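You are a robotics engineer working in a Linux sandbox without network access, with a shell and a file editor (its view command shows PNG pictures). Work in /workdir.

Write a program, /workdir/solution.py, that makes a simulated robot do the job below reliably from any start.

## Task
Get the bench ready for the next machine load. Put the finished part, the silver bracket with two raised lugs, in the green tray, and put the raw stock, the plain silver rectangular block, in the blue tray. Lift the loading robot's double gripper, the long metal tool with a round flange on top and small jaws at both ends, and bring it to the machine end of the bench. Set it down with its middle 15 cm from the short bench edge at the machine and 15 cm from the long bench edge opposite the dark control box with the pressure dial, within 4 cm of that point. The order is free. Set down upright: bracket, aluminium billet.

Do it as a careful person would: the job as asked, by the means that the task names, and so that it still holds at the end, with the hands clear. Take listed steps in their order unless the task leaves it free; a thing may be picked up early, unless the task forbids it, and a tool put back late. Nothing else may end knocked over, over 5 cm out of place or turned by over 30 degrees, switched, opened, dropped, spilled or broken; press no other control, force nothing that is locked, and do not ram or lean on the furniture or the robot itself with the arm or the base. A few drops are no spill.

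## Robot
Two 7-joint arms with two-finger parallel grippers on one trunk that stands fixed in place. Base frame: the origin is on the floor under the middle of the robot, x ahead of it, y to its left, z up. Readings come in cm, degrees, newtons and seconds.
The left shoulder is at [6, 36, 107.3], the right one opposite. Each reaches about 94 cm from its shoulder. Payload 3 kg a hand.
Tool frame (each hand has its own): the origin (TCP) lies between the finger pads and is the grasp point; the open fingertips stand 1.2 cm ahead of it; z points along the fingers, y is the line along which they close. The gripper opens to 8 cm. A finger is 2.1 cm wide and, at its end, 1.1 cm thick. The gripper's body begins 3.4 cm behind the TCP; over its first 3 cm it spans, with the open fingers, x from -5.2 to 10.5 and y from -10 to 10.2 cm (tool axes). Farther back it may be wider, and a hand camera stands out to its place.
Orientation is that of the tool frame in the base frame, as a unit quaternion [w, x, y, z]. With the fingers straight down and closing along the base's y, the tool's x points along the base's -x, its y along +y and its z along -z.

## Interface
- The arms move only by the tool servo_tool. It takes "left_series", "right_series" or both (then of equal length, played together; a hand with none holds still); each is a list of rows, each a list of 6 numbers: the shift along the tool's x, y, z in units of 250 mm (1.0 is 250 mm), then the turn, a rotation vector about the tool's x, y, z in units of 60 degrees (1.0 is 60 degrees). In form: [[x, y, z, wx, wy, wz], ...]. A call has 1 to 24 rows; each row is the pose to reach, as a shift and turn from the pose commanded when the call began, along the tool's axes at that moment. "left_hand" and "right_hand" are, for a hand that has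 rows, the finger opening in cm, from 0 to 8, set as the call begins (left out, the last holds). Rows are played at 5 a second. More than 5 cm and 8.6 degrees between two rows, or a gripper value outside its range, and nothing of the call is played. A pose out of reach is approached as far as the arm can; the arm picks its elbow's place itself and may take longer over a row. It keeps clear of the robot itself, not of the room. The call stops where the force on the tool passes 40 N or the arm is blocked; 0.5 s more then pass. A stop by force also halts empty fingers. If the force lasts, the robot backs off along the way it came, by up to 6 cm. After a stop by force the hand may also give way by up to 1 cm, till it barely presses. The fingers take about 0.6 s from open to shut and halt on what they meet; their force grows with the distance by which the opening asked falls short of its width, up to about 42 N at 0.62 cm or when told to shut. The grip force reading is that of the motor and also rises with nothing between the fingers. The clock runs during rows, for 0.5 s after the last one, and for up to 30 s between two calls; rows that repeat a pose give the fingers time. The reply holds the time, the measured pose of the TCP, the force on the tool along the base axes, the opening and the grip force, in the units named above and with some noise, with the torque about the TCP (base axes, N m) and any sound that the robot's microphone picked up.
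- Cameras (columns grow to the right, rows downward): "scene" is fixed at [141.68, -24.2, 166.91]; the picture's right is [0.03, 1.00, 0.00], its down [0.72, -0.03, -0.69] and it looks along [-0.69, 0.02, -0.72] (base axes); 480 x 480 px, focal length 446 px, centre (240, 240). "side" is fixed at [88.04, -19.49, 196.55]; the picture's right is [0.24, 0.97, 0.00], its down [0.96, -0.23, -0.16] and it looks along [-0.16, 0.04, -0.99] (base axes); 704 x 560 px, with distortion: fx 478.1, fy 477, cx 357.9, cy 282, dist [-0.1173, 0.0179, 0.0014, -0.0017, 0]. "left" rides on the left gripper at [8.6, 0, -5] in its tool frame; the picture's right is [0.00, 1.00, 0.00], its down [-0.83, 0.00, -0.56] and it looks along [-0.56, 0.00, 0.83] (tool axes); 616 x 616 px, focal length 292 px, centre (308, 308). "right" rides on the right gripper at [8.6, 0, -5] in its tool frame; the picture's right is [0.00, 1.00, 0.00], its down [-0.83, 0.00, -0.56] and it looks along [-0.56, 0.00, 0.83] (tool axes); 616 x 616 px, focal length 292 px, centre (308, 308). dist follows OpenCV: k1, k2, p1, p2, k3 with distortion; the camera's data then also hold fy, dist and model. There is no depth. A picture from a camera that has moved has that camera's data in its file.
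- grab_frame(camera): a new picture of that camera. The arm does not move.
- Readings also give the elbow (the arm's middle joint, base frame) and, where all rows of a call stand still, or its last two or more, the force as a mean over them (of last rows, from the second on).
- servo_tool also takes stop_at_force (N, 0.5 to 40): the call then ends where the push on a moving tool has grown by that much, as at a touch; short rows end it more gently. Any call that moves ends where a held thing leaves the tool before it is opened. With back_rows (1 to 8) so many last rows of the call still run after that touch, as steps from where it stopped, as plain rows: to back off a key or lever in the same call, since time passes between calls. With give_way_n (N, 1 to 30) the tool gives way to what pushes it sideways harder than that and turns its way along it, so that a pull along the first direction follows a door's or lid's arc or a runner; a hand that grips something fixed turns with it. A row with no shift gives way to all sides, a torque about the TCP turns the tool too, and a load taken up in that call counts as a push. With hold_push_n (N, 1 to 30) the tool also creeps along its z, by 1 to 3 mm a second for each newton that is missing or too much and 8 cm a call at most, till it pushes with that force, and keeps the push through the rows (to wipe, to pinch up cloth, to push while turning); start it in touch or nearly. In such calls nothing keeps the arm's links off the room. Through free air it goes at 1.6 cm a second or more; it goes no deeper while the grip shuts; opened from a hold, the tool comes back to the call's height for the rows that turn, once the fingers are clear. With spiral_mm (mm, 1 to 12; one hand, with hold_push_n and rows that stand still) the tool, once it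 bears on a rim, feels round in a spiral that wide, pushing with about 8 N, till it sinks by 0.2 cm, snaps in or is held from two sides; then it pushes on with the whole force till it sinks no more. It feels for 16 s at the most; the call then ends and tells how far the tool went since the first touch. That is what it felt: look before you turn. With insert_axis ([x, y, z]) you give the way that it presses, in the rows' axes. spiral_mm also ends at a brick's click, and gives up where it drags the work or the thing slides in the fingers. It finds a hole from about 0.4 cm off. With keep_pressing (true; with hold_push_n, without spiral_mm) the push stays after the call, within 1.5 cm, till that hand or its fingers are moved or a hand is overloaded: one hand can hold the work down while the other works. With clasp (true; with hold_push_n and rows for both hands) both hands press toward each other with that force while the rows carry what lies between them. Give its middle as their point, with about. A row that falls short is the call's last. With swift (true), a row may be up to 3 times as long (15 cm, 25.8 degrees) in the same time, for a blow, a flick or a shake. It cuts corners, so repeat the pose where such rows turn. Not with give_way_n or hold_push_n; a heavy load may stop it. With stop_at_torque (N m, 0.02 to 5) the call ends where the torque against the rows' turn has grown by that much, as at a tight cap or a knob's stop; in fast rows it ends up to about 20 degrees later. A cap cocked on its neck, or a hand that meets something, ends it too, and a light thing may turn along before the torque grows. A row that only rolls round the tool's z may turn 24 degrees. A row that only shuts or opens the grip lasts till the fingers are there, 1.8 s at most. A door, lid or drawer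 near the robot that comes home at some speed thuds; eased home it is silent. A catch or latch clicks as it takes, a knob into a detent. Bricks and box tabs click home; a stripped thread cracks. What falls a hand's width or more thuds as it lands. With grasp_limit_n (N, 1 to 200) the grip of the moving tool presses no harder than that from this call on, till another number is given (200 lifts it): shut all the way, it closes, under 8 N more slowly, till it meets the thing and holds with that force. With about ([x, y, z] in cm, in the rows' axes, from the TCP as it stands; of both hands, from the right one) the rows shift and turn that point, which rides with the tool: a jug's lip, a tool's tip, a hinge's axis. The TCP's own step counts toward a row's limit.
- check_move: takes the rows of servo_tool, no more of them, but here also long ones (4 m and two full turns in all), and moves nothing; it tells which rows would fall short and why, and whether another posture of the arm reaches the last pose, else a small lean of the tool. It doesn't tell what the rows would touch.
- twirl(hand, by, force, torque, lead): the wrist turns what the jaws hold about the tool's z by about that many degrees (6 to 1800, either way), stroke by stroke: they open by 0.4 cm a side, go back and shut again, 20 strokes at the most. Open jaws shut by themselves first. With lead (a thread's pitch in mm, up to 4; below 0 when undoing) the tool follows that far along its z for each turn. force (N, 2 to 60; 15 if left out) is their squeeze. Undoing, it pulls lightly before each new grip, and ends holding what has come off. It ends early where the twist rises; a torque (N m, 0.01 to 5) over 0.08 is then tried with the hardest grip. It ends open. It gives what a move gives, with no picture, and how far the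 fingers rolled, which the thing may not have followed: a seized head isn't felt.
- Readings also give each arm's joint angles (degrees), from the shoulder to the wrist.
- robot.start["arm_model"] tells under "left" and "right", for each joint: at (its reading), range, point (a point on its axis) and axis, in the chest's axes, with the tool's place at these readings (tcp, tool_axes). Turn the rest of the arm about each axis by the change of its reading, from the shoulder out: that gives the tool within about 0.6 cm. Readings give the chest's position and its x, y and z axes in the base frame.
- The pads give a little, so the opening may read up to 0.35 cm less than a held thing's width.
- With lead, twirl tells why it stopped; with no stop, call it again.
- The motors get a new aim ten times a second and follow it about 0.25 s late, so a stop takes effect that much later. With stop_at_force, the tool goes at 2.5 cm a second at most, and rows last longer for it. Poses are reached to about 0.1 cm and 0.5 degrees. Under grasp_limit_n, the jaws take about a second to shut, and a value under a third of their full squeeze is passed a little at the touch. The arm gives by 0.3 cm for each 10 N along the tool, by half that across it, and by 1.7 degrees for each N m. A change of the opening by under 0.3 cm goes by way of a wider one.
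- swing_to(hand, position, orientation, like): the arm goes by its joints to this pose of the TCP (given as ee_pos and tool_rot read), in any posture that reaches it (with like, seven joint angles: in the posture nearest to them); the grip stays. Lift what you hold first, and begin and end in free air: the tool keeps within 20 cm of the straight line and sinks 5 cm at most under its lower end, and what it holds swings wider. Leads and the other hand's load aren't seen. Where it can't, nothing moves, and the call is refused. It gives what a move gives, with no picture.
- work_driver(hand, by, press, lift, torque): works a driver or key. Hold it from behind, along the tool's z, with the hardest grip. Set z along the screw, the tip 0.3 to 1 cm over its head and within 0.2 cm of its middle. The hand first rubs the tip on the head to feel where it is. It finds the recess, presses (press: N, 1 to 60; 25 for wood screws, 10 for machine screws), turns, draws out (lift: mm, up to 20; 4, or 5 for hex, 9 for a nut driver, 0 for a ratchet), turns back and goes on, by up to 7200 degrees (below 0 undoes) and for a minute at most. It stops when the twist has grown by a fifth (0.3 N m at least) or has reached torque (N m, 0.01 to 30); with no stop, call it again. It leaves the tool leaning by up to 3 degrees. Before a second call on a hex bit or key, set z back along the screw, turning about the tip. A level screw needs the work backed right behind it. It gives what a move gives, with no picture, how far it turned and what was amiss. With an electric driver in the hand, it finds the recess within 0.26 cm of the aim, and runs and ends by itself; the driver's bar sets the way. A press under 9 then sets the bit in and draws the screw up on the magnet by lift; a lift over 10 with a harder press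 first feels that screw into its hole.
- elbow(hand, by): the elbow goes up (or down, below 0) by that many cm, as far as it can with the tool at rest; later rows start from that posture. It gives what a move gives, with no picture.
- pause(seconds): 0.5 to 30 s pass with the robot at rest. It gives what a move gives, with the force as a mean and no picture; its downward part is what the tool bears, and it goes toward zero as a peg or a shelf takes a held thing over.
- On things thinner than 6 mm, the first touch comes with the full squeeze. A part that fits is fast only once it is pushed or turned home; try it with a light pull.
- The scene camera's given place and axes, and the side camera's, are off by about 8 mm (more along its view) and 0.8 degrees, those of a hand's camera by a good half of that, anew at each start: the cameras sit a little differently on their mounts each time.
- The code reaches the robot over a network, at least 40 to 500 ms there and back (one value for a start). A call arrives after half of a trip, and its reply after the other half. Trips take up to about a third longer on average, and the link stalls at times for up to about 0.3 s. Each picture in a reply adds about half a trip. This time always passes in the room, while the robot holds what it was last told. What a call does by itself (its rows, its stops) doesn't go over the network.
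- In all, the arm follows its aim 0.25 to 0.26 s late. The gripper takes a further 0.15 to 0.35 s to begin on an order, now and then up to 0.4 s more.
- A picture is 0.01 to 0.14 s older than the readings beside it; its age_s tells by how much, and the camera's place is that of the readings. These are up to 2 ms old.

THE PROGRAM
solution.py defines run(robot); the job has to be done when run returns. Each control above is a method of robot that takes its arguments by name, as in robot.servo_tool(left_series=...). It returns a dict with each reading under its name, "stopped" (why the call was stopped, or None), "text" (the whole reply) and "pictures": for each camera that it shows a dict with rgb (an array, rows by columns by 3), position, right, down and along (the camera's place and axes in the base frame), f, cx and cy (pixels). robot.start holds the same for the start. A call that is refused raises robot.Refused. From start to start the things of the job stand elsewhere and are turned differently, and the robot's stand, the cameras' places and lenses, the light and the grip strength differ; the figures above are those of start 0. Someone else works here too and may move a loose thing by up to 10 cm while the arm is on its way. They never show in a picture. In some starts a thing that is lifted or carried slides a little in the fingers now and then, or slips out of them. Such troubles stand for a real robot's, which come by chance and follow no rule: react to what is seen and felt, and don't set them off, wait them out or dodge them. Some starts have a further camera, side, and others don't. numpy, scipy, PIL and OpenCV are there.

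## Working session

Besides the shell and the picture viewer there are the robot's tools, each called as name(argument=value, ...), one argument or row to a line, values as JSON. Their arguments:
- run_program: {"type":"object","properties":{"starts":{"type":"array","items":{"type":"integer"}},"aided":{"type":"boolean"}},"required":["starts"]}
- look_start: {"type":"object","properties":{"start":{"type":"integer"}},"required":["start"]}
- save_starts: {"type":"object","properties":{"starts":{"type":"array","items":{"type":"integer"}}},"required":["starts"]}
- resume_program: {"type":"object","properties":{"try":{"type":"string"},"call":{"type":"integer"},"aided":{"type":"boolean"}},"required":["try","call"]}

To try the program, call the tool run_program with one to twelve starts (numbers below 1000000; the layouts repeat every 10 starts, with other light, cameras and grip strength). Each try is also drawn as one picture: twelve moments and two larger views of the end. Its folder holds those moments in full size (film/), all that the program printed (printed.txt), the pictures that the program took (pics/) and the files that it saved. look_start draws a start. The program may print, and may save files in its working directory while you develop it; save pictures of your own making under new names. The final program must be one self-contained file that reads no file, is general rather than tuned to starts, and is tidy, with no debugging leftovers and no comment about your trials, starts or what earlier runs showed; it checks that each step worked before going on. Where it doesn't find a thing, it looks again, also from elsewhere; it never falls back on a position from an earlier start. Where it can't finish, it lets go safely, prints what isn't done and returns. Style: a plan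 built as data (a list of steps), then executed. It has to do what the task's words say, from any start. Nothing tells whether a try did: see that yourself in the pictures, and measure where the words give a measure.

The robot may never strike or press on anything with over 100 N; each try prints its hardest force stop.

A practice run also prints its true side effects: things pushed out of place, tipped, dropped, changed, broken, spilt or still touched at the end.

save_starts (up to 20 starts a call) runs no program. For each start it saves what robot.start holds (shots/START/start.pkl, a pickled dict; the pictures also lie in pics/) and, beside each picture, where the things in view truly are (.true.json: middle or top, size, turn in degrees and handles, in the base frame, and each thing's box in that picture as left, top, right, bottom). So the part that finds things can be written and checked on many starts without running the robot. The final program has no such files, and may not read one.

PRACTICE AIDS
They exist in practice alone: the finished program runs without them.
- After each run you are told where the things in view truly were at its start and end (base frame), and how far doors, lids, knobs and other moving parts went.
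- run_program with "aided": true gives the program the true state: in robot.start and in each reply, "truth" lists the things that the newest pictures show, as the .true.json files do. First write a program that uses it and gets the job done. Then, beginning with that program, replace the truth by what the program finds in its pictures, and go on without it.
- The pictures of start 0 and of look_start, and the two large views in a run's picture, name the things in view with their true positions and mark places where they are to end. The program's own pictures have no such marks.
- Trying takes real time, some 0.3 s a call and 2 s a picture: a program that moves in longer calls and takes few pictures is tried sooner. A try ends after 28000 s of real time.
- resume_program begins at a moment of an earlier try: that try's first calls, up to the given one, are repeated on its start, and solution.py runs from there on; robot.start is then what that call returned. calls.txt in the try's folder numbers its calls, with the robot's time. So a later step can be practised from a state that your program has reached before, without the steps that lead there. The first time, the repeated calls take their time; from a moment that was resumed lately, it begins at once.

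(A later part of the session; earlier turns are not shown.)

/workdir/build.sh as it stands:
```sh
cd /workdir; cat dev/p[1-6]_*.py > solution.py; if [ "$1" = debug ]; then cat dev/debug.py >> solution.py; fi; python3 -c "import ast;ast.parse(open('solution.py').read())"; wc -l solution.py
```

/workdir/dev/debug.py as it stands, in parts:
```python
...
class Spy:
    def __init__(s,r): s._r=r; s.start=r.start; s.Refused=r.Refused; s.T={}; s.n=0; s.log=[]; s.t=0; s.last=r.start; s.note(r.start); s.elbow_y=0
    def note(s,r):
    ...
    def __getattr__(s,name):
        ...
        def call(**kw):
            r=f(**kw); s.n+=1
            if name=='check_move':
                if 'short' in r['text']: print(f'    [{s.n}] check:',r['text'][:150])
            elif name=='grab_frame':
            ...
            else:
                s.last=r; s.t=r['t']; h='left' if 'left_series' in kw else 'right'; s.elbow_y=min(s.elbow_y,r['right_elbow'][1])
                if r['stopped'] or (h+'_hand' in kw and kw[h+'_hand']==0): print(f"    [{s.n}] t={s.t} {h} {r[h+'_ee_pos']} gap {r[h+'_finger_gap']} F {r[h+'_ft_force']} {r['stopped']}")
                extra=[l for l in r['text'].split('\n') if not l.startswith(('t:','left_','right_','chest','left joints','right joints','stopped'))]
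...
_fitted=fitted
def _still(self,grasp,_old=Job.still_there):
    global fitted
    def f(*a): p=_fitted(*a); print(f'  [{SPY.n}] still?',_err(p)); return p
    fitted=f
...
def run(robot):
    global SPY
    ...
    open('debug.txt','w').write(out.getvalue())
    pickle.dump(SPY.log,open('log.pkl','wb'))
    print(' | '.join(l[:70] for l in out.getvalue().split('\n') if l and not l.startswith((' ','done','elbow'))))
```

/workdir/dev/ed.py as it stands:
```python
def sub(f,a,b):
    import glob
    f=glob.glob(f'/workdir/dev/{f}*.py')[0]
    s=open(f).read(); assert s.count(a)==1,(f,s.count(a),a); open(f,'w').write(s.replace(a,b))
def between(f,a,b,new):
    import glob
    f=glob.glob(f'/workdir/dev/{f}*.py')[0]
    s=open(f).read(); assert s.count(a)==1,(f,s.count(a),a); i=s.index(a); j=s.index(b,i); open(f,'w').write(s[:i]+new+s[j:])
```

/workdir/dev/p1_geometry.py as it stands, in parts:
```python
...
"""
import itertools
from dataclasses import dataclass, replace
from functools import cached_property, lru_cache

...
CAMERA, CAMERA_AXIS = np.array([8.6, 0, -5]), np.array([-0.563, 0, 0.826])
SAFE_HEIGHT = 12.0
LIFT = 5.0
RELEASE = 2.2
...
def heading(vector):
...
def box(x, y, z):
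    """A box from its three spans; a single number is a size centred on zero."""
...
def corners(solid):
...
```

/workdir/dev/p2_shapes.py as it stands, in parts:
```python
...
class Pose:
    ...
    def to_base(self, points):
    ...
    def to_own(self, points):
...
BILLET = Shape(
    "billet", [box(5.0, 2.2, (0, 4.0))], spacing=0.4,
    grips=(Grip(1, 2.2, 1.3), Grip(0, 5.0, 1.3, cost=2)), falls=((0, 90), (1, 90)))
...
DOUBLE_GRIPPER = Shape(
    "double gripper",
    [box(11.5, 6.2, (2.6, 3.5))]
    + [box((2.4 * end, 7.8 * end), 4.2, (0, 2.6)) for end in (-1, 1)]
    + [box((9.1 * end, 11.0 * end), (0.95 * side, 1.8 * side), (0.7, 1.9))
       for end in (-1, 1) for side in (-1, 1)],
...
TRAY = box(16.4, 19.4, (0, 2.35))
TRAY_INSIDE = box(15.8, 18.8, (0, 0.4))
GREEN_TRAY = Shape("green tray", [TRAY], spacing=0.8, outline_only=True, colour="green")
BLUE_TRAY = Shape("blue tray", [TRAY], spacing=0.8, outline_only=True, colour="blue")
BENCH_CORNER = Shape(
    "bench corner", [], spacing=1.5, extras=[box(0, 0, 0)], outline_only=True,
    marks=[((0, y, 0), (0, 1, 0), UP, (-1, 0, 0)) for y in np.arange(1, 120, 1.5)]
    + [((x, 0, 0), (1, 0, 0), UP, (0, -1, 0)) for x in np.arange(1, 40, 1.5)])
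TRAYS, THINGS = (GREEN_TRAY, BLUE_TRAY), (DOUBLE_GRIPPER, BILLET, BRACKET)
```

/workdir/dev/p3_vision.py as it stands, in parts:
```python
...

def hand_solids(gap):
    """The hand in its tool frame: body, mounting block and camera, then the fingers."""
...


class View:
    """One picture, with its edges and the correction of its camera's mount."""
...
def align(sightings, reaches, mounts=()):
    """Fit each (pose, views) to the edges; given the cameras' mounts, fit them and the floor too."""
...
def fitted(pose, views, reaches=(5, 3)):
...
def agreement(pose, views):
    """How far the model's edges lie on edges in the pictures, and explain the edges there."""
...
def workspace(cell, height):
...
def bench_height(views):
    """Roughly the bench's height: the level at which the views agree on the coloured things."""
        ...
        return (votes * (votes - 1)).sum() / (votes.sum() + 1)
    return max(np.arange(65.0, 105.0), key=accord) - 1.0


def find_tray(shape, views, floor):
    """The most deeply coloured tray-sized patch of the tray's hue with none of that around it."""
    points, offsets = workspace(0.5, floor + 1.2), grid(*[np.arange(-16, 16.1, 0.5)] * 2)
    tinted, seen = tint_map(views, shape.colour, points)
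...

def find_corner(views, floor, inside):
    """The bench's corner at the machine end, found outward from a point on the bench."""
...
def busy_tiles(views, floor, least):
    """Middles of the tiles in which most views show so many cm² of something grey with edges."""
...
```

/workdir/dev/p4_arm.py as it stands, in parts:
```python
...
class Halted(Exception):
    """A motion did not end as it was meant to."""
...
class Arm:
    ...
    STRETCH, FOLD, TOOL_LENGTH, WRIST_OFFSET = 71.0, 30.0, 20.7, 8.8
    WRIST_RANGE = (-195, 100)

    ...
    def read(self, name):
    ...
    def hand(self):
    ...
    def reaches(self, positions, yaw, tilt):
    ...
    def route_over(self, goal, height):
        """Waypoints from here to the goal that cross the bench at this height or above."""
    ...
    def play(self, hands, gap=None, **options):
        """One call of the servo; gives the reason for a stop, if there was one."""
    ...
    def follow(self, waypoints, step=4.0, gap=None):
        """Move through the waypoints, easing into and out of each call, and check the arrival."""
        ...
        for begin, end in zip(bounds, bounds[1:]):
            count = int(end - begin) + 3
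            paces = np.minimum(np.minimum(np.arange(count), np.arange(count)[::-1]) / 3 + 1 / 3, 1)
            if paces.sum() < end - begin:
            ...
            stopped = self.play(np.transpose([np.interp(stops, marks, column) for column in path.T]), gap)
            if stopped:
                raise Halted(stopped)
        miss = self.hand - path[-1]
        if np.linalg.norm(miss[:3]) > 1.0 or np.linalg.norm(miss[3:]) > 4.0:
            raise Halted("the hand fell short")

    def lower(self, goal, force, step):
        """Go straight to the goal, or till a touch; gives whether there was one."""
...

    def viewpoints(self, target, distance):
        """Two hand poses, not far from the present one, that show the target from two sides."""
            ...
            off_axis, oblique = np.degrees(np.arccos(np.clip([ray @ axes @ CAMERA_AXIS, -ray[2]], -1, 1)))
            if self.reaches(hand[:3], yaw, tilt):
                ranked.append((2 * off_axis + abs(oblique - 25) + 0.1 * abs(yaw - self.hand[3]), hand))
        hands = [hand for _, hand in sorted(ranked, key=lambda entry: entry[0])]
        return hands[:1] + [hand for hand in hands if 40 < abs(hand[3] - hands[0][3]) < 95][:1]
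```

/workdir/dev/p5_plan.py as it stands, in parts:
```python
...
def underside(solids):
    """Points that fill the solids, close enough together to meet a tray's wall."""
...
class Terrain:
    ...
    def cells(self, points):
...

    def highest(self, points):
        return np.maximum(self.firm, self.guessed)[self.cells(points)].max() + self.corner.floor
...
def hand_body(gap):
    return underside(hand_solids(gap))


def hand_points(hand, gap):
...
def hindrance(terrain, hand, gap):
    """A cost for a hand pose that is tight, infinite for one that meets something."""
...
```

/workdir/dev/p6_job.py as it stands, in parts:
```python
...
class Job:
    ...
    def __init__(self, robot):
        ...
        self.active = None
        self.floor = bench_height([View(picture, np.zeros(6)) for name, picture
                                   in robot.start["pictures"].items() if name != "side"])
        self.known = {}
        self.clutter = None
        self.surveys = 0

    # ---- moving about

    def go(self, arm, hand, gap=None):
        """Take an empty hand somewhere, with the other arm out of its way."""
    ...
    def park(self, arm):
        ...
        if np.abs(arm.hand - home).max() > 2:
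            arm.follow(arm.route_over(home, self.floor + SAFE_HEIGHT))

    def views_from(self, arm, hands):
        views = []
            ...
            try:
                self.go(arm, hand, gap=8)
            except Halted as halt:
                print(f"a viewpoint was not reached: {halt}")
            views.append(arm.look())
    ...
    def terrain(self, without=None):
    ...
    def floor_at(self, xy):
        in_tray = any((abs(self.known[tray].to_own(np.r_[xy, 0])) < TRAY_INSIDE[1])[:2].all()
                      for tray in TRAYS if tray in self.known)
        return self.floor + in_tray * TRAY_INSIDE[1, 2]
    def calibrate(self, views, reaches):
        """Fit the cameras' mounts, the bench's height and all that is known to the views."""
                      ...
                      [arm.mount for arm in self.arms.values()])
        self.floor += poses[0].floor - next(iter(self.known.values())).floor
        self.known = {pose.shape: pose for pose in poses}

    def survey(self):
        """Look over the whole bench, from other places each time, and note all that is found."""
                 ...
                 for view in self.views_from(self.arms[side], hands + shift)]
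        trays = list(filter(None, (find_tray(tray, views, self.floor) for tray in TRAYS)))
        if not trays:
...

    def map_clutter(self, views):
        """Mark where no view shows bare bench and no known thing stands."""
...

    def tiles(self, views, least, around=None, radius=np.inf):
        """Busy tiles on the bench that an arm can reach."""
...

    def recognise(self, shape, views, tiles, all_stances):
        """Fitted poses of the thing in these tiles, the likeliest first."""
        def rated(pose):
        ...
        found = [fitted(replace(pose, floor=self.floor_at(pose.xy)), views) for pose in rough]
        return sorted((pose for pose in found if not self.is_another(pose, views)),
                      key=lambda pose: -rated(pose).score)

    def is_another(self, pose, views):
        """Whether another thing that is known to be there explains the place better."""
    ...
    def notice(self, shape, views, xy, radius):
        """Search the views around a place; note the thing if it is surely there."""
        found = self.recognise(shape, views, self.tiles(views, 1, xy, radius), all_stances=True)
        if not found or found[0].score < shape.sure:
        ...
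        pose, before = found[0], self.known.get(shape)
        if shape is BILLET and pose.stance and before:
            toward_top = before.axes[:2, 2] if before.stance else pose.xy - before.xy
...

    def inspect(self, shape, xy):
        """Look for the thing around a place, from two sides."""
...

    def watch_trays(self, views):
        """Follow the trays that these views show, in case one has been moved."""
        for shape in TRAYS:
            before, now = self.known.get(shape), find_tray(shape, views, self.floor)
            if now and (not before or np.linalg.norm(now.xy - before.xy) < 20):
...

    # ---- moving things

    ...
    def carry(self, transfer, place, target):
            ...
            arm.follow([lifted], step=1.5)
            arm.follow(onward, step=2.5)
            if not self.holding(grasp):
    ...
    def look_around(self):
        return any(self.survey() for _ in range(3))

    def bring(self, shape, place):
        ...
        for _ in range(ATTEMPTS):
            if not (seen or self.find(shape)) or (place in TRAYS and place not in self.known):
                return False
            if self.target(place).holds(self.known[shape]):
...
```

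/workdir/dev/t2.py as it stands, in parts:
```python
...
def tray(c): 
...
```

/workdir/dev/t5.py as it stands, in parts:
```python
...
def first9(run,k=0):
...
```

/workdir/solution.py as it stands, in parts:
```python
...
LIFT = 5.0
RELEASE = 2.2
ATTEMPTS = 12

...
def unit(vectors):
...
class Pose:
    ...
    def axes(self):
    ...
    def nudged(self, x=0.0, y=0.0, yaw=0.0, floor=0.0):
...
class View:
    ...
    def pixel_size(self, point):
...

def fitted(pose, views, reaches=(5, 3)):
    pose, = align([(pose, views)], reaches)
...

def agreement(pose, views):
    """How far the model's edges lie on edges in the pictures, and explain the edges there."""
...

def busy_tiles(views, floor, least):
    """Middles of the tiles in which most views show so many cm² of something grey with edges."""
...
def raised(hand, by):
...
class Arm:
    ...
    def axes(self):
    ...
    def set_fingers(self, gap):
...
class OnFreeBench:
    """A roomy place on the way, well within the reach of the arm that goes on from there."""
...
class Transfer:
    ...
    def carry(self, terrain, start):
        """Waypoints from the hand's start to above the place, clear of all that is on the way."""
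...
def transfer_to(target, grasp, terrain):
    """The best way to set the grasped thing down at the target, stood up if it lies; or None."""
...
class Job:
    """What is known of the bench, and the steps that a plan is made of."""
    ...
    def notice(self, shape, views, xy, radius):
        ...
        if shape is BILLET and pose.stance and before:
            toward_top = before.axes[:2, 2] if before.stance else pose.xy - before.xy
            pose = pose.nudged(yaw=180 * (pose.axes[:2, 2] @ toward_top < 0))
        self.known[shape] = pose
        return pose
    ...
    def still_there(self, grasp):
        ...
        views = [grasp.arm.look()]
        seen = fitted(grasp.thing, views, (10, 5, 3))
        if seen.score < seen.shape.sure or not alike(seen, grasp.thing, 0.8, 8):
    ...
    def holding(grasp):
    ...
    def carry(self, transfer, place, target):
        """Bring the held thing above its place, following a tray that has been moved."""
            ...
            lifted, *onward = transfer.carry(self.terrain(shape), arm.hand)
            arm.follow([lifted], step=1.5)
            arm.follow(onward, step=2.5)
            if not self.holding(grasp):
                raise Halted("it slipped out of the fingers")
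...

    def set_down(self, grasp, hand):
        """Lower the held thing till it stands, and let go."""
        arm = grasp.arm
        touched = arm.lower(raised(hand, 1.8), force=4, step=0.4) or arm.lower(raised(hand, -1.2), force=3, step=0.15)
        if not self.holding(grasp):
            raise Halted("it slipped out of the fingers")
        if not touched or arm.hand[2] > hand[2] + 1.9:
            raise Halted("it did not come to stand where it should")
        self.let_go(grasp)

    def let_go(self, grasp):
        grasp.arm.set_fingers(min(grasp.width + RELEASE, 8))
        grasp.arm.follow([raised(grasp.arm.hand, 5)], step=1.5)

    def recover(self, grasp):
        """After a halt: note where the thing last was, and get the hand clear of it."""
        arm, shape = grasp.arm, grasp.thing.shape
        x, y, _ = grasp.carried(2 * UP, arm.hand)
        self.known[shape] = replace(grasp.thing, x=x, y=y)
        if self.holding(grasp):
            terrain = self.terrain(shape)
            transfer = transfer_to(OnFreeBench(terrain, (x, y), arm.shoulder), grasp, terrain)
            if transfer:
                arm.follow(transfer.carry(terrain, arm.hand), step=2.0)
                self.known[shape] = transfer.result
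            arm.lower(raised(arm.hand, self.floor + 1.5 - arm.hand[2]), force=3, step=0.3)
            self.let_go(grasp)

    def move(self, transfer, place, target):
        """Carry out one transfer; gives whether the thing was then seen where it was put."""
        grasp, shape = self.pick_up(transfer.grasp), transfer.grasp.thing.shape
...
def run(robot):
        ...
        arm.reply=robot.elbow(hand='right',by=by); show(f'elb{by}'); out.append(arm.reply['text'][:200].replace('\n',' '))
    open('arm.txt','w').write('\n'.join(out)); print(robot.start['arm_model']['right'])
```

```bash
cd /workdir; export OMP_NUM_THREADS=1 OPENBLAS_NUM_THREADS=1; python3 - <<'E'
import sys; sys.path.insert(0,'dev')
from ed import *
sub('p3','workspace(0.5, floor + 1.2), grid','workspace(0.5, floor + TRAY[1, 2]), grid')
sub('p3','key=accord) - 1.0','key=accord) - 1.5')
E
cat > dev/t7.py <<'E'
exec(open('/workdir/dev/t5.py').read().split("if __name__")[0])
runs=sorted(r.split('/')[-1] for r in glob.glob('/workdir/runs/00[5678]_*'))
for run in runs:
    M,V,T=first9(run)
    if 'tray' not in T: continue
    o=[]; fl=bench_height(V); o.append(str(fl))
    for k in range(2):
        trays=[find_tray(t,V,fl) for t in TRAYS]; t=trays[1]
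        o.append(f"{t and np.linalg.norm(t.xy-T['tray']['top'][:2]):.1f} {t.score:.2f}")
        trays=align([(t,V) for t in trays],(16,12,8,5),list(M.values())); fl=trays[0].floor
        o.append(f"{fl:.1f} {np.linalg.norm(trays[1].xy-T['tray']['top'][:2]):.1f} {agreement(trays[0],V):.2f} {agreement(trays[1],V):.2f}")
    c=find_corner(V,fl,trays[0].xy)
    print(run,' | '.join(o),c and (c.xy-T['loading bench top']['top'][:2]+(36,71)).round(1), c and round(c.score,2))
E
python3 dev/t7.py
```

```text
005_start20 84.5 | 0.5 0.93 | 84.7 0.0 0.85 0.87 | 0.5 0.95 | 84.8 0.0 0.89 0.88 [0.1 0.4] 0.43
005_start21 85.5 | 0.3 0.95 | 85.0 0.2 0.79 0.77 | 0.3 0.97 | 85.0 0.2 0.79 0.78 [-0.3  0.3] 0.37
005_start22 85.5 | 0.5 0.94 | 84.8 0.0 0.89 0.82 | 0.5 0.96 | 84.8 0.1 0.89 0.85 [-0.   0.4] 0.32
005_start23 83.5 | 0.2 0.94 | 85.1 0.1 0.88 0.88 | 0.2 0.95 | 85.2 0.1 0.88 0.89 [0.1 0.5] 0.4
005_start24 84.5 | 0.7 0.97 | 85.0 0.2 0.92 0.88 | 0.8 0.97 | 85.0 0.2 0.92 0.89 [0.2 0.4] 0.36
005_start25 84.5 | 0.3 0.92 | 84.9 0.2 0.87 0.87 | 0.4 0.96 | 85.0 0.2 0.86 0.89 [0.1 0.2] 0.34
005_start26 84.5 | 0.3 0.94 | 85.3 0.0 0.76 0.85 | 0.7 0.98 | 85.3 0.0 0.81 0.83 [-1.   0.7] 0.31
005_start27 85.5 | 0.1 0.78 | 85.0 0.3 0.85 0.77 | 0.1 0.89 | 85.0 0.3 0.85 0.78 [0.2 0.4] 0.29
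005_start28 84.5 | 0.6 0.62 | 84.8 0.1 0.91 0.79 | 0.6 0.85 | 84.8 0.1 0.90 0.79 [0.2 0.4] 0.22
005_start29 84.5 | 0.3 0.74 | 84.5 0.3 0.78 0.84 | 0.4 0.90 | 84.7 0.2 0.82 0.87 [0.1 0.2] 0.41
006_start30 85.5 | 0.3 0.76 | 84.7 0.1 0.83 0.85 | 0.5 0.91 | 84.9 0.1 0.89 0.82 [0.1 0.4] 0.41
007_start31 84.5 | 0.3 0.92 | 84.9 0.2 0.80 0.79 | 0.3 0.95 | 84.9 0.2 0.80 0.78 [0.  0.3] 0.4
007_start32 84.5 | 0.3 0.88 | 84.6 0.2 0.87 0.85 | 0.5 0.93 | 84.7 0.2 0.86 0.86 [0.1 0.5] 0.36
007_start33 84.5 | 0.2 0.94 | 85.0 0.2 0.86 0.83 | 0.2 0.95 | 85.1 0.2 0.86 0.83 [0.2 0.5] 0.4
007_start34 85.5 | 0.5 0.91 | 85.5 0.0 0.92 0.80 | 0.4 0.97 | 85.5 0.0 0.90 0.80 [0.2 0.5] 0.32
008_start35 84.5 | 0.4 0.94 | 85.0 0.2 0.85 0.84 | 0.4 0.95 | 85.0 0.2 0.85 0.87 [0.2 0.5] 0.28
008_start36 84.5 | 0.7 0.96 | 85.3 0.0 0.82 0.86 | 0.3 0.95 | 85.3 0.0 0.82 0.86 [0.2 0.3] 0.4
008_start37 84.5 | 1.6 0.80 | 84.7 0.3 0.85 0.74 | 0.1 0.89 | 84.5 0.3 0.83 0.72 [1.2 0. ] 0.19
008_start38 84.5 | 0.6 0.59 | 84.6 0.2 0.91 0.82 | 0.6 0.80 | 84.6 0.2 0.91 0.83 [0.4 0.4] 0.22
008_start39 85.5 | 0.4 0.90 | 84.6 0.3 0.77 0.83 | 0.4 0.92 | 84.8 0.2 0.78 0.80 [0.2 0.2] 0.4
008_start40 84.5 | 0.8 0.89 | 84.7 0.2 0.92 0.88 | 0.5 0.92 | 84.7 0.2 0.92 0.88 [0.1 0.7] 0.38
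008_start41 84.5 | 0.3 0.93 | 84.7 0.1 0.80 0.81 | 0.3 0.96 | 84.7 0.1 0.80 0.82 [-0.1  0.4] 0.42
008_start42 84.5 | 1.2 0.93 | 84.6 0.2 0.88 0.84 | 0.5 0.94 | 84.6 0.2 0.88 0.85 [0.1 0.5] 0.36
```

```bash
cd /workdir; python3 - <<'E'
import sys; sys.path.insert(0,'dev')
from ed import *
sub('p2','spacing=0.8, outline_only=True, colour="green")','spacing=0.8, sure=0.55, outline_only=True, colour="green")')
sub('p2','spacing=0.8, outline_only=True, colour="blue")','spacing=0.8, sure=0.55, outline_only=True, colour="blue")')
# arm
sub('p4','''            if stopped:
                raise Halted(stopped)
''','''            if stopped:
                if "blocked" in stopped:
                    self.back_off(start)
                raise Halted(stopped)
''')
sub('p4','''            count = int(end - begin) + 3
''','''            start, count = self.hand, int(end - begin) + 3
''')
sub('p4','''    def lower(self, goal''','''    def back_off(self, toward):
        """Retrace a few centimetres, so that the arm does not stay leaning on something."""
        way = toward - self.hand
        share = 4 / max(np.linalg.norm(way[:3]), np.linalg.norm(way[3:]) / 4, 4)
        self.play(np.linspace(self.hand, self.hand + share * way, 5)[1:])

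    def straighten(self):
        """Bring an elbow that has drifted to the side back over the line to the hand."""
        joints = self.read("joint angles")
        if abs(joints[2]) > self.ELBOW_DRIFT:
            like = [-self.sign * heading(self.hand[:3] - self.shoulder), joints[1], 0.0, *joints[3:]]
            with suppress(self.robot.Refused):
                self.reply = self.robot.swing_to(hand=self.side, position=self.read("ee_pos"),
                                                 orientation=self.read("tool_rot"), like=like)

    def lower(self, goal''')
sub('p4','    WRIST_RANGE = (-195, 100)','    WRIST_RANGE, ELBOW_DRIFT = (-195, 100), 10')
sub('p1','import itertools\n','import itertools\nfrom contextlib import suppress\n')
sub('p4','def viewpoints(self, target, distance):','def viewpoints(self, target, distance, risk):')
sub('p4','''            if self.reaches(hand[:3], yaw, tilt):
                ranked.append((2 * off_axis + abs(oblique - 25) + 0.1 * abs(yaw - self.hand[3]), hand))
''','''            cost = 2 * off_axis + abs(oblique - 25) + 0.1 * abs(yaw - self.hand[3]) + risk(hand)
            if self.reaches(hand[:3], yaw, tilt) and cost < np.inf:
                ranked.append((cost, hand))
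''')
# plan
sub('p5','''    return underside(hand_solids(gap))
''','''    return np.vstack([underside(hand_solids(gap)), corners(WRIST)])
''')
sub('p1','SAFE_HEIGHT = 12.0\n','SAFE_HEIGHT = 12.0\n')
sub('p3','def hand_solids(gap):','WRIST = box(9, 9, (-27, -12))\n\n\ndef hand_solids(gap):')
sub('p5','''    def highest(self, points):''','''    def cluttered(self, points):
        """The share of the points that lie over unknown things."""
        return (self.guessed[self.cells(points)] > 0).mean()

    def risk(self, hand):
        """A cost for looking from this hand pose: unknown things below it might be tall."""
        return hindrance(self, hand, 8) + 60 * self.cluttered(hand_points(hand, 8))

    def highest(self, points):''')
# job
between('p6','        self.floor = bench_height(','    # ---- moving about','''        self.floor = bench_height([View(picture, np.zeros(6)) for name, picture
                                   in robot.start["pictures"].items() if name != "side"])
        self.known = {}
        self.clutter = None
        self.surveys = 0

''')
sub('p6','''            arm.follow(arm.route_over(home, self.floor + SAFE_HEIGHT))
''','''            arm.follow(arm.route_over(home, self.floor + SAFE_HEIGHT))
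            arm.straighten()
''')
sub('p6','''                self.go(arm, hand, gap=8)
            except''','''                self.go(arm, hand, gap=8)
                arm.straighten()
            except''')
between('p6','    def survey(self):','    def map_clutter','''    def find_bench(self, views):
        """Note the trays and the bench's corner, and set the cameras right by them."""
        floor = bench_height(views)
        trays = [find_tray(tray, views, floor) for tray in TRAYS]
        if not all(trays):
            return False
        self.known = {tray.shape: tray for tray in trays}
        self.calibrate(views, (16, 12, 8, 5))
        found = (find_corner(views, self.floor, tray.xy) for tray in trays)
        corner = max(filter(None, found), key=lambda pose: pose.score, default=None)
        if not corner or any(agreement(self.known[tray], views) < tray.sure for tray in TRAYS):
            return False
        self.known[BENCH_CORNER] = corner
        self.calibrate(views, (12, 8, 5, 3))
        return True

    def survey(self, wanted):
        """Look over the whole bench, from other places each time; gives the things not found."""
        shift = np.array([3, 4, 3, 15, 5]) * (0, 1, -1)[self.surveys % 3] + (0, 0, self.floor, 0, 0)
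        self.surveys += 1
        views = [view for side, hands in self.SURVEY
                 for view in self.views_from(self.arms[side], hands + shift)]
        first = BENCH_CORNER not in self.known
        if first and not self.find_bench(views):
            return wanted
        self.watch_trays(views)
        doubtful = {}
        for shape in wanted:
            tiles = self.tiles(views, 10 if shape is DOUBLE_GRIPPER else 2)
            found = self.recognise(shape, views, tiles, all_stances=not first)
            if first and found and found[0].score > shape.sure + 0.05:
                self.known[shape] = found[0]
                self.calibrate(views, (5, 3))
            else:
                doubtful[shape] = found[:3]
        if first:
            self.map_clutter(views)
        return [shape for shape, found in doubtful.items()
                if not any(self.inspect(shape, pose.xy) for pose in found)]

''')
sub('p6','''        first = next(iter''','''        first = next(iter''') if False else None
sub('p6','''        self.floor += poses[0].floor - next(iter(self.known.values())).floor
        self.known = {pose.shape: pose for pose in poses}
''','''        self.known = {pose.shape: pose for pose in poses}
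        self.floor = self.known[GREEN_TRAY].floor
''')
sub('p6','''        return sorted((pose for pose in found if not self.is_another(pose, views)),
                      key=lambda pose: -rated(pose).score)
''','''        return sorted((pose for pose in found if self.on_bench(pose.xy, 0) and not self.is_another(pose, views)),
                      key=lambda pose: -rated(pose).score)
''')
between('p6','    def tiles(self','    def recognise','''    def on_bench(self, xy, margin):
        return (self.known[BENCH_CORNER].to_own(np.r_[xy, 0])[:2] > margin).all()

    def tiles(self, views, least, around=None, radius=np.inf):
        """Busy tiles on the bench that an arm can reach."""
        return [(*xy, self.floor_at(xy)) for xy in busy_tiles(views, self.floor, least)
                if self.on_bench(xy, -2)
                and min(np.hypot(*(arm.shoulder[:2] - xy)) for arm in self.arms.values()) < 100
                and (around is None or np.hypot(*(around - xy)) < radius)]

''')
between('p6','        found = self.recognise(shape, views, self.tiles(views, 1, xy','        if shape is BILLET and pose.stance','''        terrain = self.terrain()
        found = [pose for pose in self.recognise(shape, views, self.tiles(views, 1, xy, radius), all_stances=True)
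                 if pose.score > shape.sure + 0.15 * terrain.cluttered(pose.to_base(shape.points))]
        if not found:
            return None
        pose, before = found[0], self.known.get(shape)
''')
between('p6','    def inspect(self','    def watch_trays','''    def inspect(self, shape, xy, distance=30):
        """Look for the thing around a place, from two sides."""
        target = np.r_[xy, self.floor]
        arm = min(self.arms.values(),
                  key=lambda arm: np.linalg.norm(target - arm.shoulder) - 10 * (arm is self.active))
        views = self.views_from(arm, arm.viewpoints(target, distance, self.terrain().risk))
        if not views:
            return None
        self.watch_trays(views)
        return self.notice(shape, views, xy, 0.6 * distance)

    def find(self, shape):
        """See the thing afresh: near where it last was, or else anywhere on the bench."""
        if shape in self.known and any(self.inspect(shape, self.known[shape].xy, distance) for distance in (30, 40)):
            return True
        return any(not self.survey([shape]) for _ in range(2))

''')
between('p6','            before, now = self.known.get(shape), find_tray','    # ---- moving things','''            before, now = self.known[shape], find_tray(shape, views, self.floor)
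            if now and np.linalg.norm(now.xy - before.xy) < 20:
                now = fitted(now, views, (16, 10, 5, 3))
                if now.score > max(shape.sure, agreement(before, views) + 0.15):
                    self.known[shape] = now

''')
sub('p6','''                      for tray in TRAYS if tray in self.known)''','''                      for tray in TRAYS)''')
sub('p6','''        return any(self.survey() for _ in range(3))
''','''        missing = THINGS
        for _ in range(3):
            missing = missing and self.survey(missing)
        return not missing
''')
sub('p6','''            if not (seen or self.find(shape)) or (place in TRAYS and place not in self.known):
''','''            if not (seen or self.find(shape)):
''')
sub('p6','arm.follow(onward, step=2.5)','arm.follow(onward, step=1.5)')
sub('debug',"else:\n                s.last=r;","else:\n                if name=='swing_to': kw={kw['hand']+'_series':0}\n                s.arm.append(f\"{s.n} {name} {r['t']} \"+' '.join(f\"{h} {np.round(r[h+'_ee_pos']).astype(int)} e {np.round(r[h+'_elbow']).astype(int)} j {np.round(r[h+'_joint angles']).astype(int)}\" for h in ('left','right') if h+'_series' in kw))\n                s.last=r;")
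sub('debug',"s.elbow_y=0","s.elbow_y=0; s.arm=[]")
sub('debug',"    pickle.dump(","    open('arm.txt','w').write('\\n'.join(SPY.arm))\n    pickle.dump(")
sub('debug',"{r['stopped']}\")","{(r['stopped'] or '').split(';')[0].replace('the force on the tool changed by as much as was asked','touch')}\")")
sub('debug',"l[:70] for l in out.getvalue().split('\\n') if l and not l.startswith((' ','done','elbow'))))","l[:70] for l in out.getvalue().split('\\n') if l and not l.startswith((' ','done','elbow')))[:600])")
E
sh build.sh debug
```

```text
1346 solution.py
```

run_program(
  starts=[39,30],
  aided=true,
)

```text
start 39: the program ran to its end; ended at 315 s after 115 calls; force stops 0; side effects: none; picture: runs/010_start39/film.png
truly, at the start (base frame, cm): clamped bracket middle [63.1, 25.4, 86.8], turned -169.0 degrees; out tray top [85.0, -12.0, 85.4], turned 180.0 degrees; aluminium billet middle [70.9, -16.5, 87.0], turned 98.0 degrees; tray top [95.8, -51.2, 85.4], turned -56.0 degrees; double gripper middle [63.3, -30.3, 87.3], turned -133.0 degrees; loading bench top top [84.0, 0.0, 85.0], turned -180.0 degrees; second gripper left jaw middle [56.9, -37.4, 86.3], slid to 0.0 (shut 0.0, open 0.5); second gripper right jaw middle [59.0, -39.3, 86.3], slid to 0.0 (shut 0.0, open 0.5); chip brush middle [80.5, 11.2, 85.8], turned -90.0 degrees; first gripper left jaw middle [69.8, -23.3, 86.3], slid to 0.0 (shut 0.0, open 0.5); first gripper right jaw middle [71.9, -25.2, 86.3], slid to 0.0 (shut 0.0, open 0.5); finished parts tray middle [85.0, -12.0, 86.2], turned 180.0 degrees; sponge middle [87.5, 18.0, 86.6]
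truly, at the end (base frame, cm): clamped bracket middle [84.1, -9.1, 87.2], turned 58.0 degrees; out tray top [85.0, -12.0, 85.4], turned 180.0 degrees; aluminium billet middle [91.3, -51.7, 87.4], turned 159.0 degrees; tray top [95.8, -51.2, 85.4], turned -56.0 degrees; double gripper middle [61.9, -54.7, 87.3], turned -132.0 degrees; loading bench top top [84.0, 0.0, 85.0], turned -180.0 degrees; second gripper left jaw middle [55.5, -61.8, 86.3], slid to 0.0 (shut 0.0, open 0.5); second gripper right jaw middle [57.6, -63.8, 86.3], slid to 0.0 (shut 0.0, open 0.5); first gripper left jaw middle [68.4, -47.6, 86.3], slid to 0.0 (shut 0.0, open 0.5); first gripper right jaw middle [70.5, -49.6, 86.3], slid to 0.0 (shut 0.0, open 0.5)
truly, parts that move: second gripper left jaw slides from 0 (shut) to 5 (open) mm: 0 at the start, 0 to 0 on the way, 0 at the end; second gripper right jaw slides from 0 (shut) to 5 (open) mm: 0 at the start, 0 to 0 on the way, 0 at the end; first gripper left jaw slides from 0 (shut) to 5 (open) mm: 0 at the start, 0 to 0 on the way, 0 at the end; first gripper right jaw slides from 0 (shut) to 5 (open) mm: 0 at the start, 0 to 0 on the way, 0 at the end; gauge lift lever turns from 0 (shut) to 55 (open) degrees: -0 at the start, -0 to -0 on the way, -0 at the end; air valve turns from 0 (shut) to 90 (open) degrees: 90 at the start, 90 to 90 on the way, 90 at the end; load tilt button slides from 0 (shut) to 4 (open) mm: -0 at the start, -0 to -0 on the way, -0 at the end; level button slides from 0 (shut) to 4 (open) mm: -0 at the start, -0 to -0 on the way, -0 at the end
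bracket: it is not where it was; looking again

start 30: the program ran to its end; ended at 256 s after 92 calls; force stops 0; side effects: none; picture: runs/010_start30/film.png
truly, at the start (base frame, cm): clamped bracket middle [62.6, 8.9, 86.8], turned -99.0 degrees; out tray top [79.7, -15.4, 85.4], turned -87.0 degrees; aluminium billet middle [68.7, 15.9, 87.0], turned 56.0 degrees; tray top [91.4, -53.8, 85.4], turned -110.0 degrees; double gripper middle [59.0, -28.5, 87.3], turned -109.0 degrees; loading bench top top [84.0, -5.0, 85.0], turned -180.0 degrees; second gripper left jaw middle [55.9, -37.6, 86.3], slid to 0.0 (shut 0.0, open 0.5); second gripper right jaw middle [58.6, -38.5, 86.3], slid to 0.0 (shut 0.0, open 0.5); chip brush middle [80.5, 6.2, 85.8], turned -90.0 degrees; first gripper left jaw middle [62.2, -19.5, 86.3], slid to 0.0 (shut 0.0, open 0.5); first gripper right jaw middle [64.9, -20.4, 86.3], slid to 0.0 (shut 0.0, open 0.5); sponge middle [87.5, 13.0, 86.6]; finished parts tray middle [79.7, -15.4, 86.2], turned -87.0 degrees; cleaning cloth middle [85.3, 30.3, 85.1]
truly, at the end (base frame, cm): clamped bracket middle [79.5, -15.3, 87.2], turned -99.0 degrees; out tray top [79.7, -15.4, 85.4], turned -87.0 degrees; aluminium billet middle [88.4, -52.7, 87.4], turned -4.0 degrees; tray top [91.4, -53.8, 85.4], turned -111.0 degrees; double gripper middle [61.6, -60.3, 87.3], turned -109.0 degrees; loading bench top top [84.0, -5.0, 85.0], turned -180.0 degrees; first gripper left jaw middle [64.8, -51.3, 86.3], slid to 0.0 (shut 0.0, open 0.5); first gripper right jaw middle [67.6, -52.3, 86.3], slid to 0.0 (shut 0.0, open 0.5); second gripper left jaw middle [58.4, -69.4, 86.3], slid to 0.0 (shut 0.0, open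 0.5); second gripper right jaw middle [61.2, -70.3, 86.3], slid to 0.0 (shut 0.0, open 0.5)
truly, parts that move: second gripper left jaw slides from 0 (shut) to 5 (open) mm: 0 at the start, 0 to 0 on the way, 0 at the end; second gripper right jaw slides from 0 (shut) to 5 (open) mm: 0 at the start, 0 to 0 on the way, 0 at the end; first gripper left jaw slides from 0 (shut) to 5 (open) mm: 0 at the start, 0 to 0 on the way, 0 at the end; first gripper right jaw slides from 0 (shut) to 5 (open) mm: 0 at the start, 0 to 0 on the way, 0 at the end; gauge lift lever turns from 0 (shut) to 55 (open) degrees: -0 at the start, -0 to -0 on the way, -0 at the end; gauge plunger slides from 0 (shut) to 25 (open) mm: -0 at the start, -0 to -0 on the way, -0 at the end; air valve turns from 0 (shut) to 90 (open) degrees: 90 at the start, 90 to 90 on the way, 90 at the end; load tilt button slides from 0 (shut) to 4 (open) mm: -0 at the start, -0 to -0 on the way, -0 at the end
```

```bash
cd /workdir; d=$(ls -d runs/*start39 | tail -1); grep -B1 swing $d/arm.txt | grep -v '^--' | head -40; grep -E 'elbow|recog' $d/debug.txt | cut -c1-150; d=$(ls -d runs/*start30 | tail -1); grep -vE 'still|recog' $d/debug.txt | cut -c1-170
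```

```text
1 servo_tool 4.1 left [ 42  44 117] e [ -6  41 137] j [ 10 -37 -17 136 -10  79  -2]
2 swing_to 5.4 left [ 42  44 117] e [ -5  35 138] j [ -7 -35  -4 137  -2  78 -10]
7 servo_tool 14.8 right [ 62 -12 111] e [ 16 -32 138] j [ 10   5  15 110  -6  56  28]
8 swing_to 16.1 right [ 62 -12 111] e [ 16 -32 138] j [ 20   4   4 110  -5  56  27]
18 servo_tool 37.2 left [ 64   0 114] e [ 25  28 133] j [19 24 14 77  5 79 90]
19 swing_to 38.4 left [ 64   0 114] e [ 24  26 133] j [27 24  3 77  9 80 88]
54 servo_tool 144.6 left [ 58  25 106] e [ 16  34 138] j [  0   4  11 113   2  72  15]
55 swing_to 145.8 left [ 58  25 106] e [ 16  34 138] j [  9   4   2 113   3  72  14]
76 servo_tool 200.0 left [79 -6 98] e [ 35  31 122] j [   1   51   37   80  -54   20 -152]
77 swing_to 201.3 left [79 -6 98] e [ 33  28 123] j [  10   47   23   82  -35   15 -162]
80 servo_tool 215.5 left [ 42  44 117] e [ -6  39 138] j [  6 -36 -14 137  -8  78  -4]
81 swing_to 216.8 left [ 42  44 117] e [ -5  35 138] j [ -8 -35  -4 137  -2  78 -11]
98 servo_tool 255.3 right [ 87 -50 100] e [ 32 -44 125] j [ -25   43   21   78  -33   35 -148]
99 swing_to 256.4 right [ 87 -50 100] e [ 32 -43 126] j [ -18   41   11   79  -23   32 -153]
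101 servo_tool 264.2 right [ 67 -58 106] e [ 20 -43 136] j [ -37   14   19  106   -6   51 -176]
102 swing_to 265.5 right [ 67 -58 106] e [ 20 -41 136] j [ -22   13    3  106   -1   51 -179]
112 servo_tool 301.0 right [ 82 -48 106] e [ 34 -36 125] j [  5  43 -12  60 -23  74 -92]
113 swing_to 302.1 right [ 82 -48 106] e [ 34 -37 125] j [ -1  43  -2  60 -30  75 -90]
  [24] recognise 9v 85t 20s double gripper (64.4,-31.4) yaw 48 st 0 sc 0.53 err 1.52 0.5 [(0, 0.22), (0, 0.21), (0, 0.17)]
  [24] recognise 9v 123t 12s billet (70.9,-16.6) yaw 98 st 0 sc 0.68 err 0.06 0.4 [(0, 0.36), (0, 0.28), (0, 0.24)]
  [24] recognise 9v 123t 18s bracket (63.1,25.3) yaw 101 st 0 sc 0.70 err 0.11 0.5 [(0, 0.29), (0, 0.21), (0, 0.26)]
  [41] recognise 1v 4t 1s double gripper (62.7,-56.1) yaw 48 st 0 sc 0.27 err 1.65 -0.1 [(0, 0.13), (0, 0.13), (0, 0.1)]
  [45] recognise 2v 17t 4s double gripper (62.8,-56.0) yaw 48 st 0 sc 0.40 err 1.58 -0.1 [(0, 0.16), (0, 0.15), (0, 0.13)]
  [58] recognise 2v 11t 4s bracket (63.9,35.0) yaw 102 st 0 sc 0.74 err 0.14 0.2 [(1, 0.31), (0, 0.27), (0, 0.24)]
  [78] recognise 1v 4t 1s bracket (84.1,-9.2) yaw 148 st 0 sc 0.69 err 0.11 -0.3 [(1, 0.31), (1, 0.22), (1, 0.26)]
  [100] recognise 1v 5t 1s billet (91.3,-51.8) yaw 158 st 0 sc 0.74 err 0.08 -0.5 [(2, 0.43), (0, 0.4), (1, 0.37)]
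  [105] recognise 2v 18t 4s double gripper (62.9,-55.9) yaw 48 st 0 sc 0.53 err 1.54 -0.3 [(0, 0.17), (0, 0.18), (0, 0.13)]
  [109] recognise 2v 17t 8s bracket (84.2,-9.2) yaw 148 st 0 sc 0.65 err 0.09 -0.5 [(1, 0.38), (1, 0.3), (1, 0.28)]
  [114] recognise 2v 17t 5s billet (91.3,-51.8) yaw 159 st 0 sc 0.72 err 0.09 0.2 [(2, 0.41), (0, 0.3), (2, 0.3)]
elbow y min -44.8
  [24] survey 66s floor 85.00 green tray (79.7,-15.4) yaw 93 st 0 sc 0.91 err 0.03 -0.5; blue tray (91.4,-53.7) yaw 69 st 0 sc 0.74 err 0.08 -0.5; bench corner (48.0,-75.
done: look over the bench
  [26] choose 0s right w 6.2 open 8 pick [ 60.4 -28.9  88.4  70.8   0. ] put [ 63.  -60.6  88.4  70.8   0. ] cost 0.4 AtPoint
    [33] t=91.5 right [60.33, -28.81, 88.46] gap 6.16 F [0.9, 0.6, 0.9] 
    [38] t=106.3 right [63.01, -60.66, 88.49] gap 6.16 F [-0.4, -0.1, -6.5] stopped in row 15 (right hand): touch
      truth double gripper [61.6, -60.3, 87.3] yaw -109.0 tilt 0
done: bring the double gripper to its place
  [43] choose 1s right w 0.8 open 3.8 pick [62.7  8.9 87.2 -9.2  0. ] put [ 79.7 -15.4  87.6  -9.2   0. ] cost 0.4 InTray
    [50] t=130.4 right [62.8, 8.96, 87.25] gap 0.73 F [-0.1, 0.0, -0.3] 
      truth clamped bracket [79.6, -15.4, 92.2] yaw -99.0 tilt 0
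    [55] t=146.6 right [79.71, -15.31, 87.66] gap 0.73 F [0.3, 0.3, -0.3] stopped in row 15 (right hand): touch
      truth clamped bracket [79.5, -15.3, 87.2] yaw -99.0 tilt 0
done: bring the bracket to its place
  [60] choose 1s right w 2.2 open 5.2 pick [ 68.8  16.   87.8  56.5 -25. ] put [ 88.6 -52.7  88.2  -3.5 -25. ] cost 2.8 InTray
    [67] t=168.1 right [68.83, 16.11, 87.83] gap 2.15 F [0.0, -0.6, 0.7] 
      truth aluminium billet [88.3, -52.7, 92.7] yaw -3.0 tilt 0
    [74] t=192.7 right [88.64, -52.69, 88.25] gap 2.15 F [0.3, 0.1, -0.1] stopped in row 15 (right hand): touch
      truth aluminium billet [88.4, -52.7, 87.4] yaw -4.0 tilt 0
done: bring the billet to its place
done: see the double gripper at its place
done: see the bracket at its place
done: see the billet at its place
done: take the hands clear
elbow y min -48.14
```

```bash
cd /workdir; python3 - <<'E'
import sys; sys.path.insert(0,'dev')
from ed import *
between('p3','def fitted(','def agreement','''def fitted(pose, views, slack=0.6):
    """The pose moved onto the edges that lie within so many cm of it, with its agreement."""
    first = min(slack / min(view.pixel_size(pose.origin) for view in views), 16)
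    pose, = align([(pose, views)], [reach for reach in (first, first / 1.7) if reach > 6] + [5, 3])
    return replace(pose, score=agreement(pose, views))


''')
sub('p6','fitted(now, views, (16, 10, 5, 3))','fitted(now, views, slack=1.6)')
sub('p6','fitted(grasp.thing, views, (10, 5, 3))','fitted(grasp.thing, views)')
sub('p6','''            toward_top = before.axes[:2, 2] if before.stance else pose.xy - before.xy
            pose = pose.nudged(yaw=180 * (pose.axes[:2, 2] @ toward_top < 0))
''','''            pose = fallen_from(before, pose)
''')
sub('p3','def busy_tiles','''def fallen_from(before, pose):
    """A plain block lies with its top away from where it stood; the pictures cannot tell."""
    if before.stance:
        toward_top = before.axes[:2, 2]
    else:
        across = before.axes[:2, 2 - pose.stance]
        toward_top = across * (across @ (pose.xy - before.xy))
    return pose.nudged(yaw=180 * (pose.axes[:2, 2] @ toward_top < 0))


def busy_tiles''')
between('p6','    def set_down','    def let_go','''    def set_down(self, grasp, hand):
        """Lower the held thing till the bench bears it, and let go."""
        arm = grasp.arm
        force = 3 + max(-arm.read("ft_force")[2], 0)
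        touched = arm.lower(raised(hand, 1.8), force + 1, step=0.4) or arm.lower(raised(hand, -1.2), force, step=0.15)
        if not self.holding(grasp):
            raise Halted("it slipped out of the fingers")
        if not touched or arm.hand[2] > hand[2] + 1.9:
            raise Halted("it did not come to stand where it should")
        self.let_go(grasp)

''')
between('p6','    def recover','    def move(','''    def recover(self, grasp):
        """After a halt: set down what is still held, or else note about where it was lost."""
        arm, shape = grasp.arm, grasp.thing.shape
        way_back = grasp.hand[:2] - arm.hand[:2]
        shift = unit(way_back) * min(np.linalg.norm(way_back), STOPPING_WAY) - way_back
        self.known[shape] = grasp.thing.nudged(*shift, arm.hand[3] - grasp.hand[3])
        if self.holding(grasp):
            terrain = self.terrain(shape)
            transfer = transfer_to(OnFreeBench(terrain, arm.hand[:2], arm.shoulder), grasp, terrain)
            if transfer:
                arm.follow(transfer.carry(terrain, arm.hand), step=CARRY_STEP)
                self.known[shape] = transfer.result
            arm.lower(raised(arm.hand, self.floor + 1.5 - arm.hand[2]), force=4, step=0.3)
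            self.let_go(grasp)

''')
sub('p6','''            arm.follow([lifted], step=1.5)
            arm.follow(onward, step=1.5)
''','''            arm.follow([lifted], step=CARRY_STEP)
            arm.follow(onward, step=CARRY_STEP)
''')
sub('p1','RELEASE = 2.2\n','CARRY_STEP = 1.5\nSTOPPING_WAY = 6.0\nRELEASE = 2.2\n')
sub('debug',"def f(*a): p=_fitted(*a)","def f(*a): p=_fitted(*a)")
E
cat > dev/tipper.py <<'E'

# ======== practice only: the harness itself lets each part fall over once
_carry=Job.carry; _done=set()
_rng=np.random.default_rng()
def _tip(self,transfer,place,target):
    g=transfer.grasp; arm=g.arm; shape=g.thing.shape
    if shape is DOUBLE_GRIPPER or shape in _done: return _carry(self,transfer,place,target)
    _done.add(shape)
    way=transfer.carry(self.terrain(shape),arm.hand); arm.follow(way[:1],step=1.5)
    P=np.array(way); u=_rng.choice([0.,.25,.5,1.,1.])*(len(P)-1); k=int(u)
    goal=np.array([np.interp(u,np.arange(len(P)),c) for c in P.T]); arm.follow(list(P[1:k+1])+[goal],step=3)
    s=_rng.choice([-1,1]); rows=[[0,0,0,s*a/60,0,0] for a in (7,14,21,28,33,33)]
    arm.reply=arm.robot.servo_tool(**{arm.side+'_series':rows})
    arm.reply=arm.robot.servo_tool(**{arm.side+'_series':[[0]*6]*5,arm.side+'_hand':5})
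    arm.reply=arm.robot.servo_tool(**{arm.side+'_series':[[0,0,-.06,0,0,0]]*2+[[0,0,-.06,-s*a/60,0,0] for a in (7,14,21,28,33,33)],arm.side+'_hand':0})
    arm.set_fingers(0)
    raise Halted(f'tipped on purpose at {u:.1f}/{len(P)-1}')
Job.carry=_tip
PLAN=[p for p in PLAN if 'double' not in p[0] or p[0].startswith('bring')]
E
sh build.sh debug; cat dev/tipper.py >> solution.py
```

```text
1361 solution.py
```

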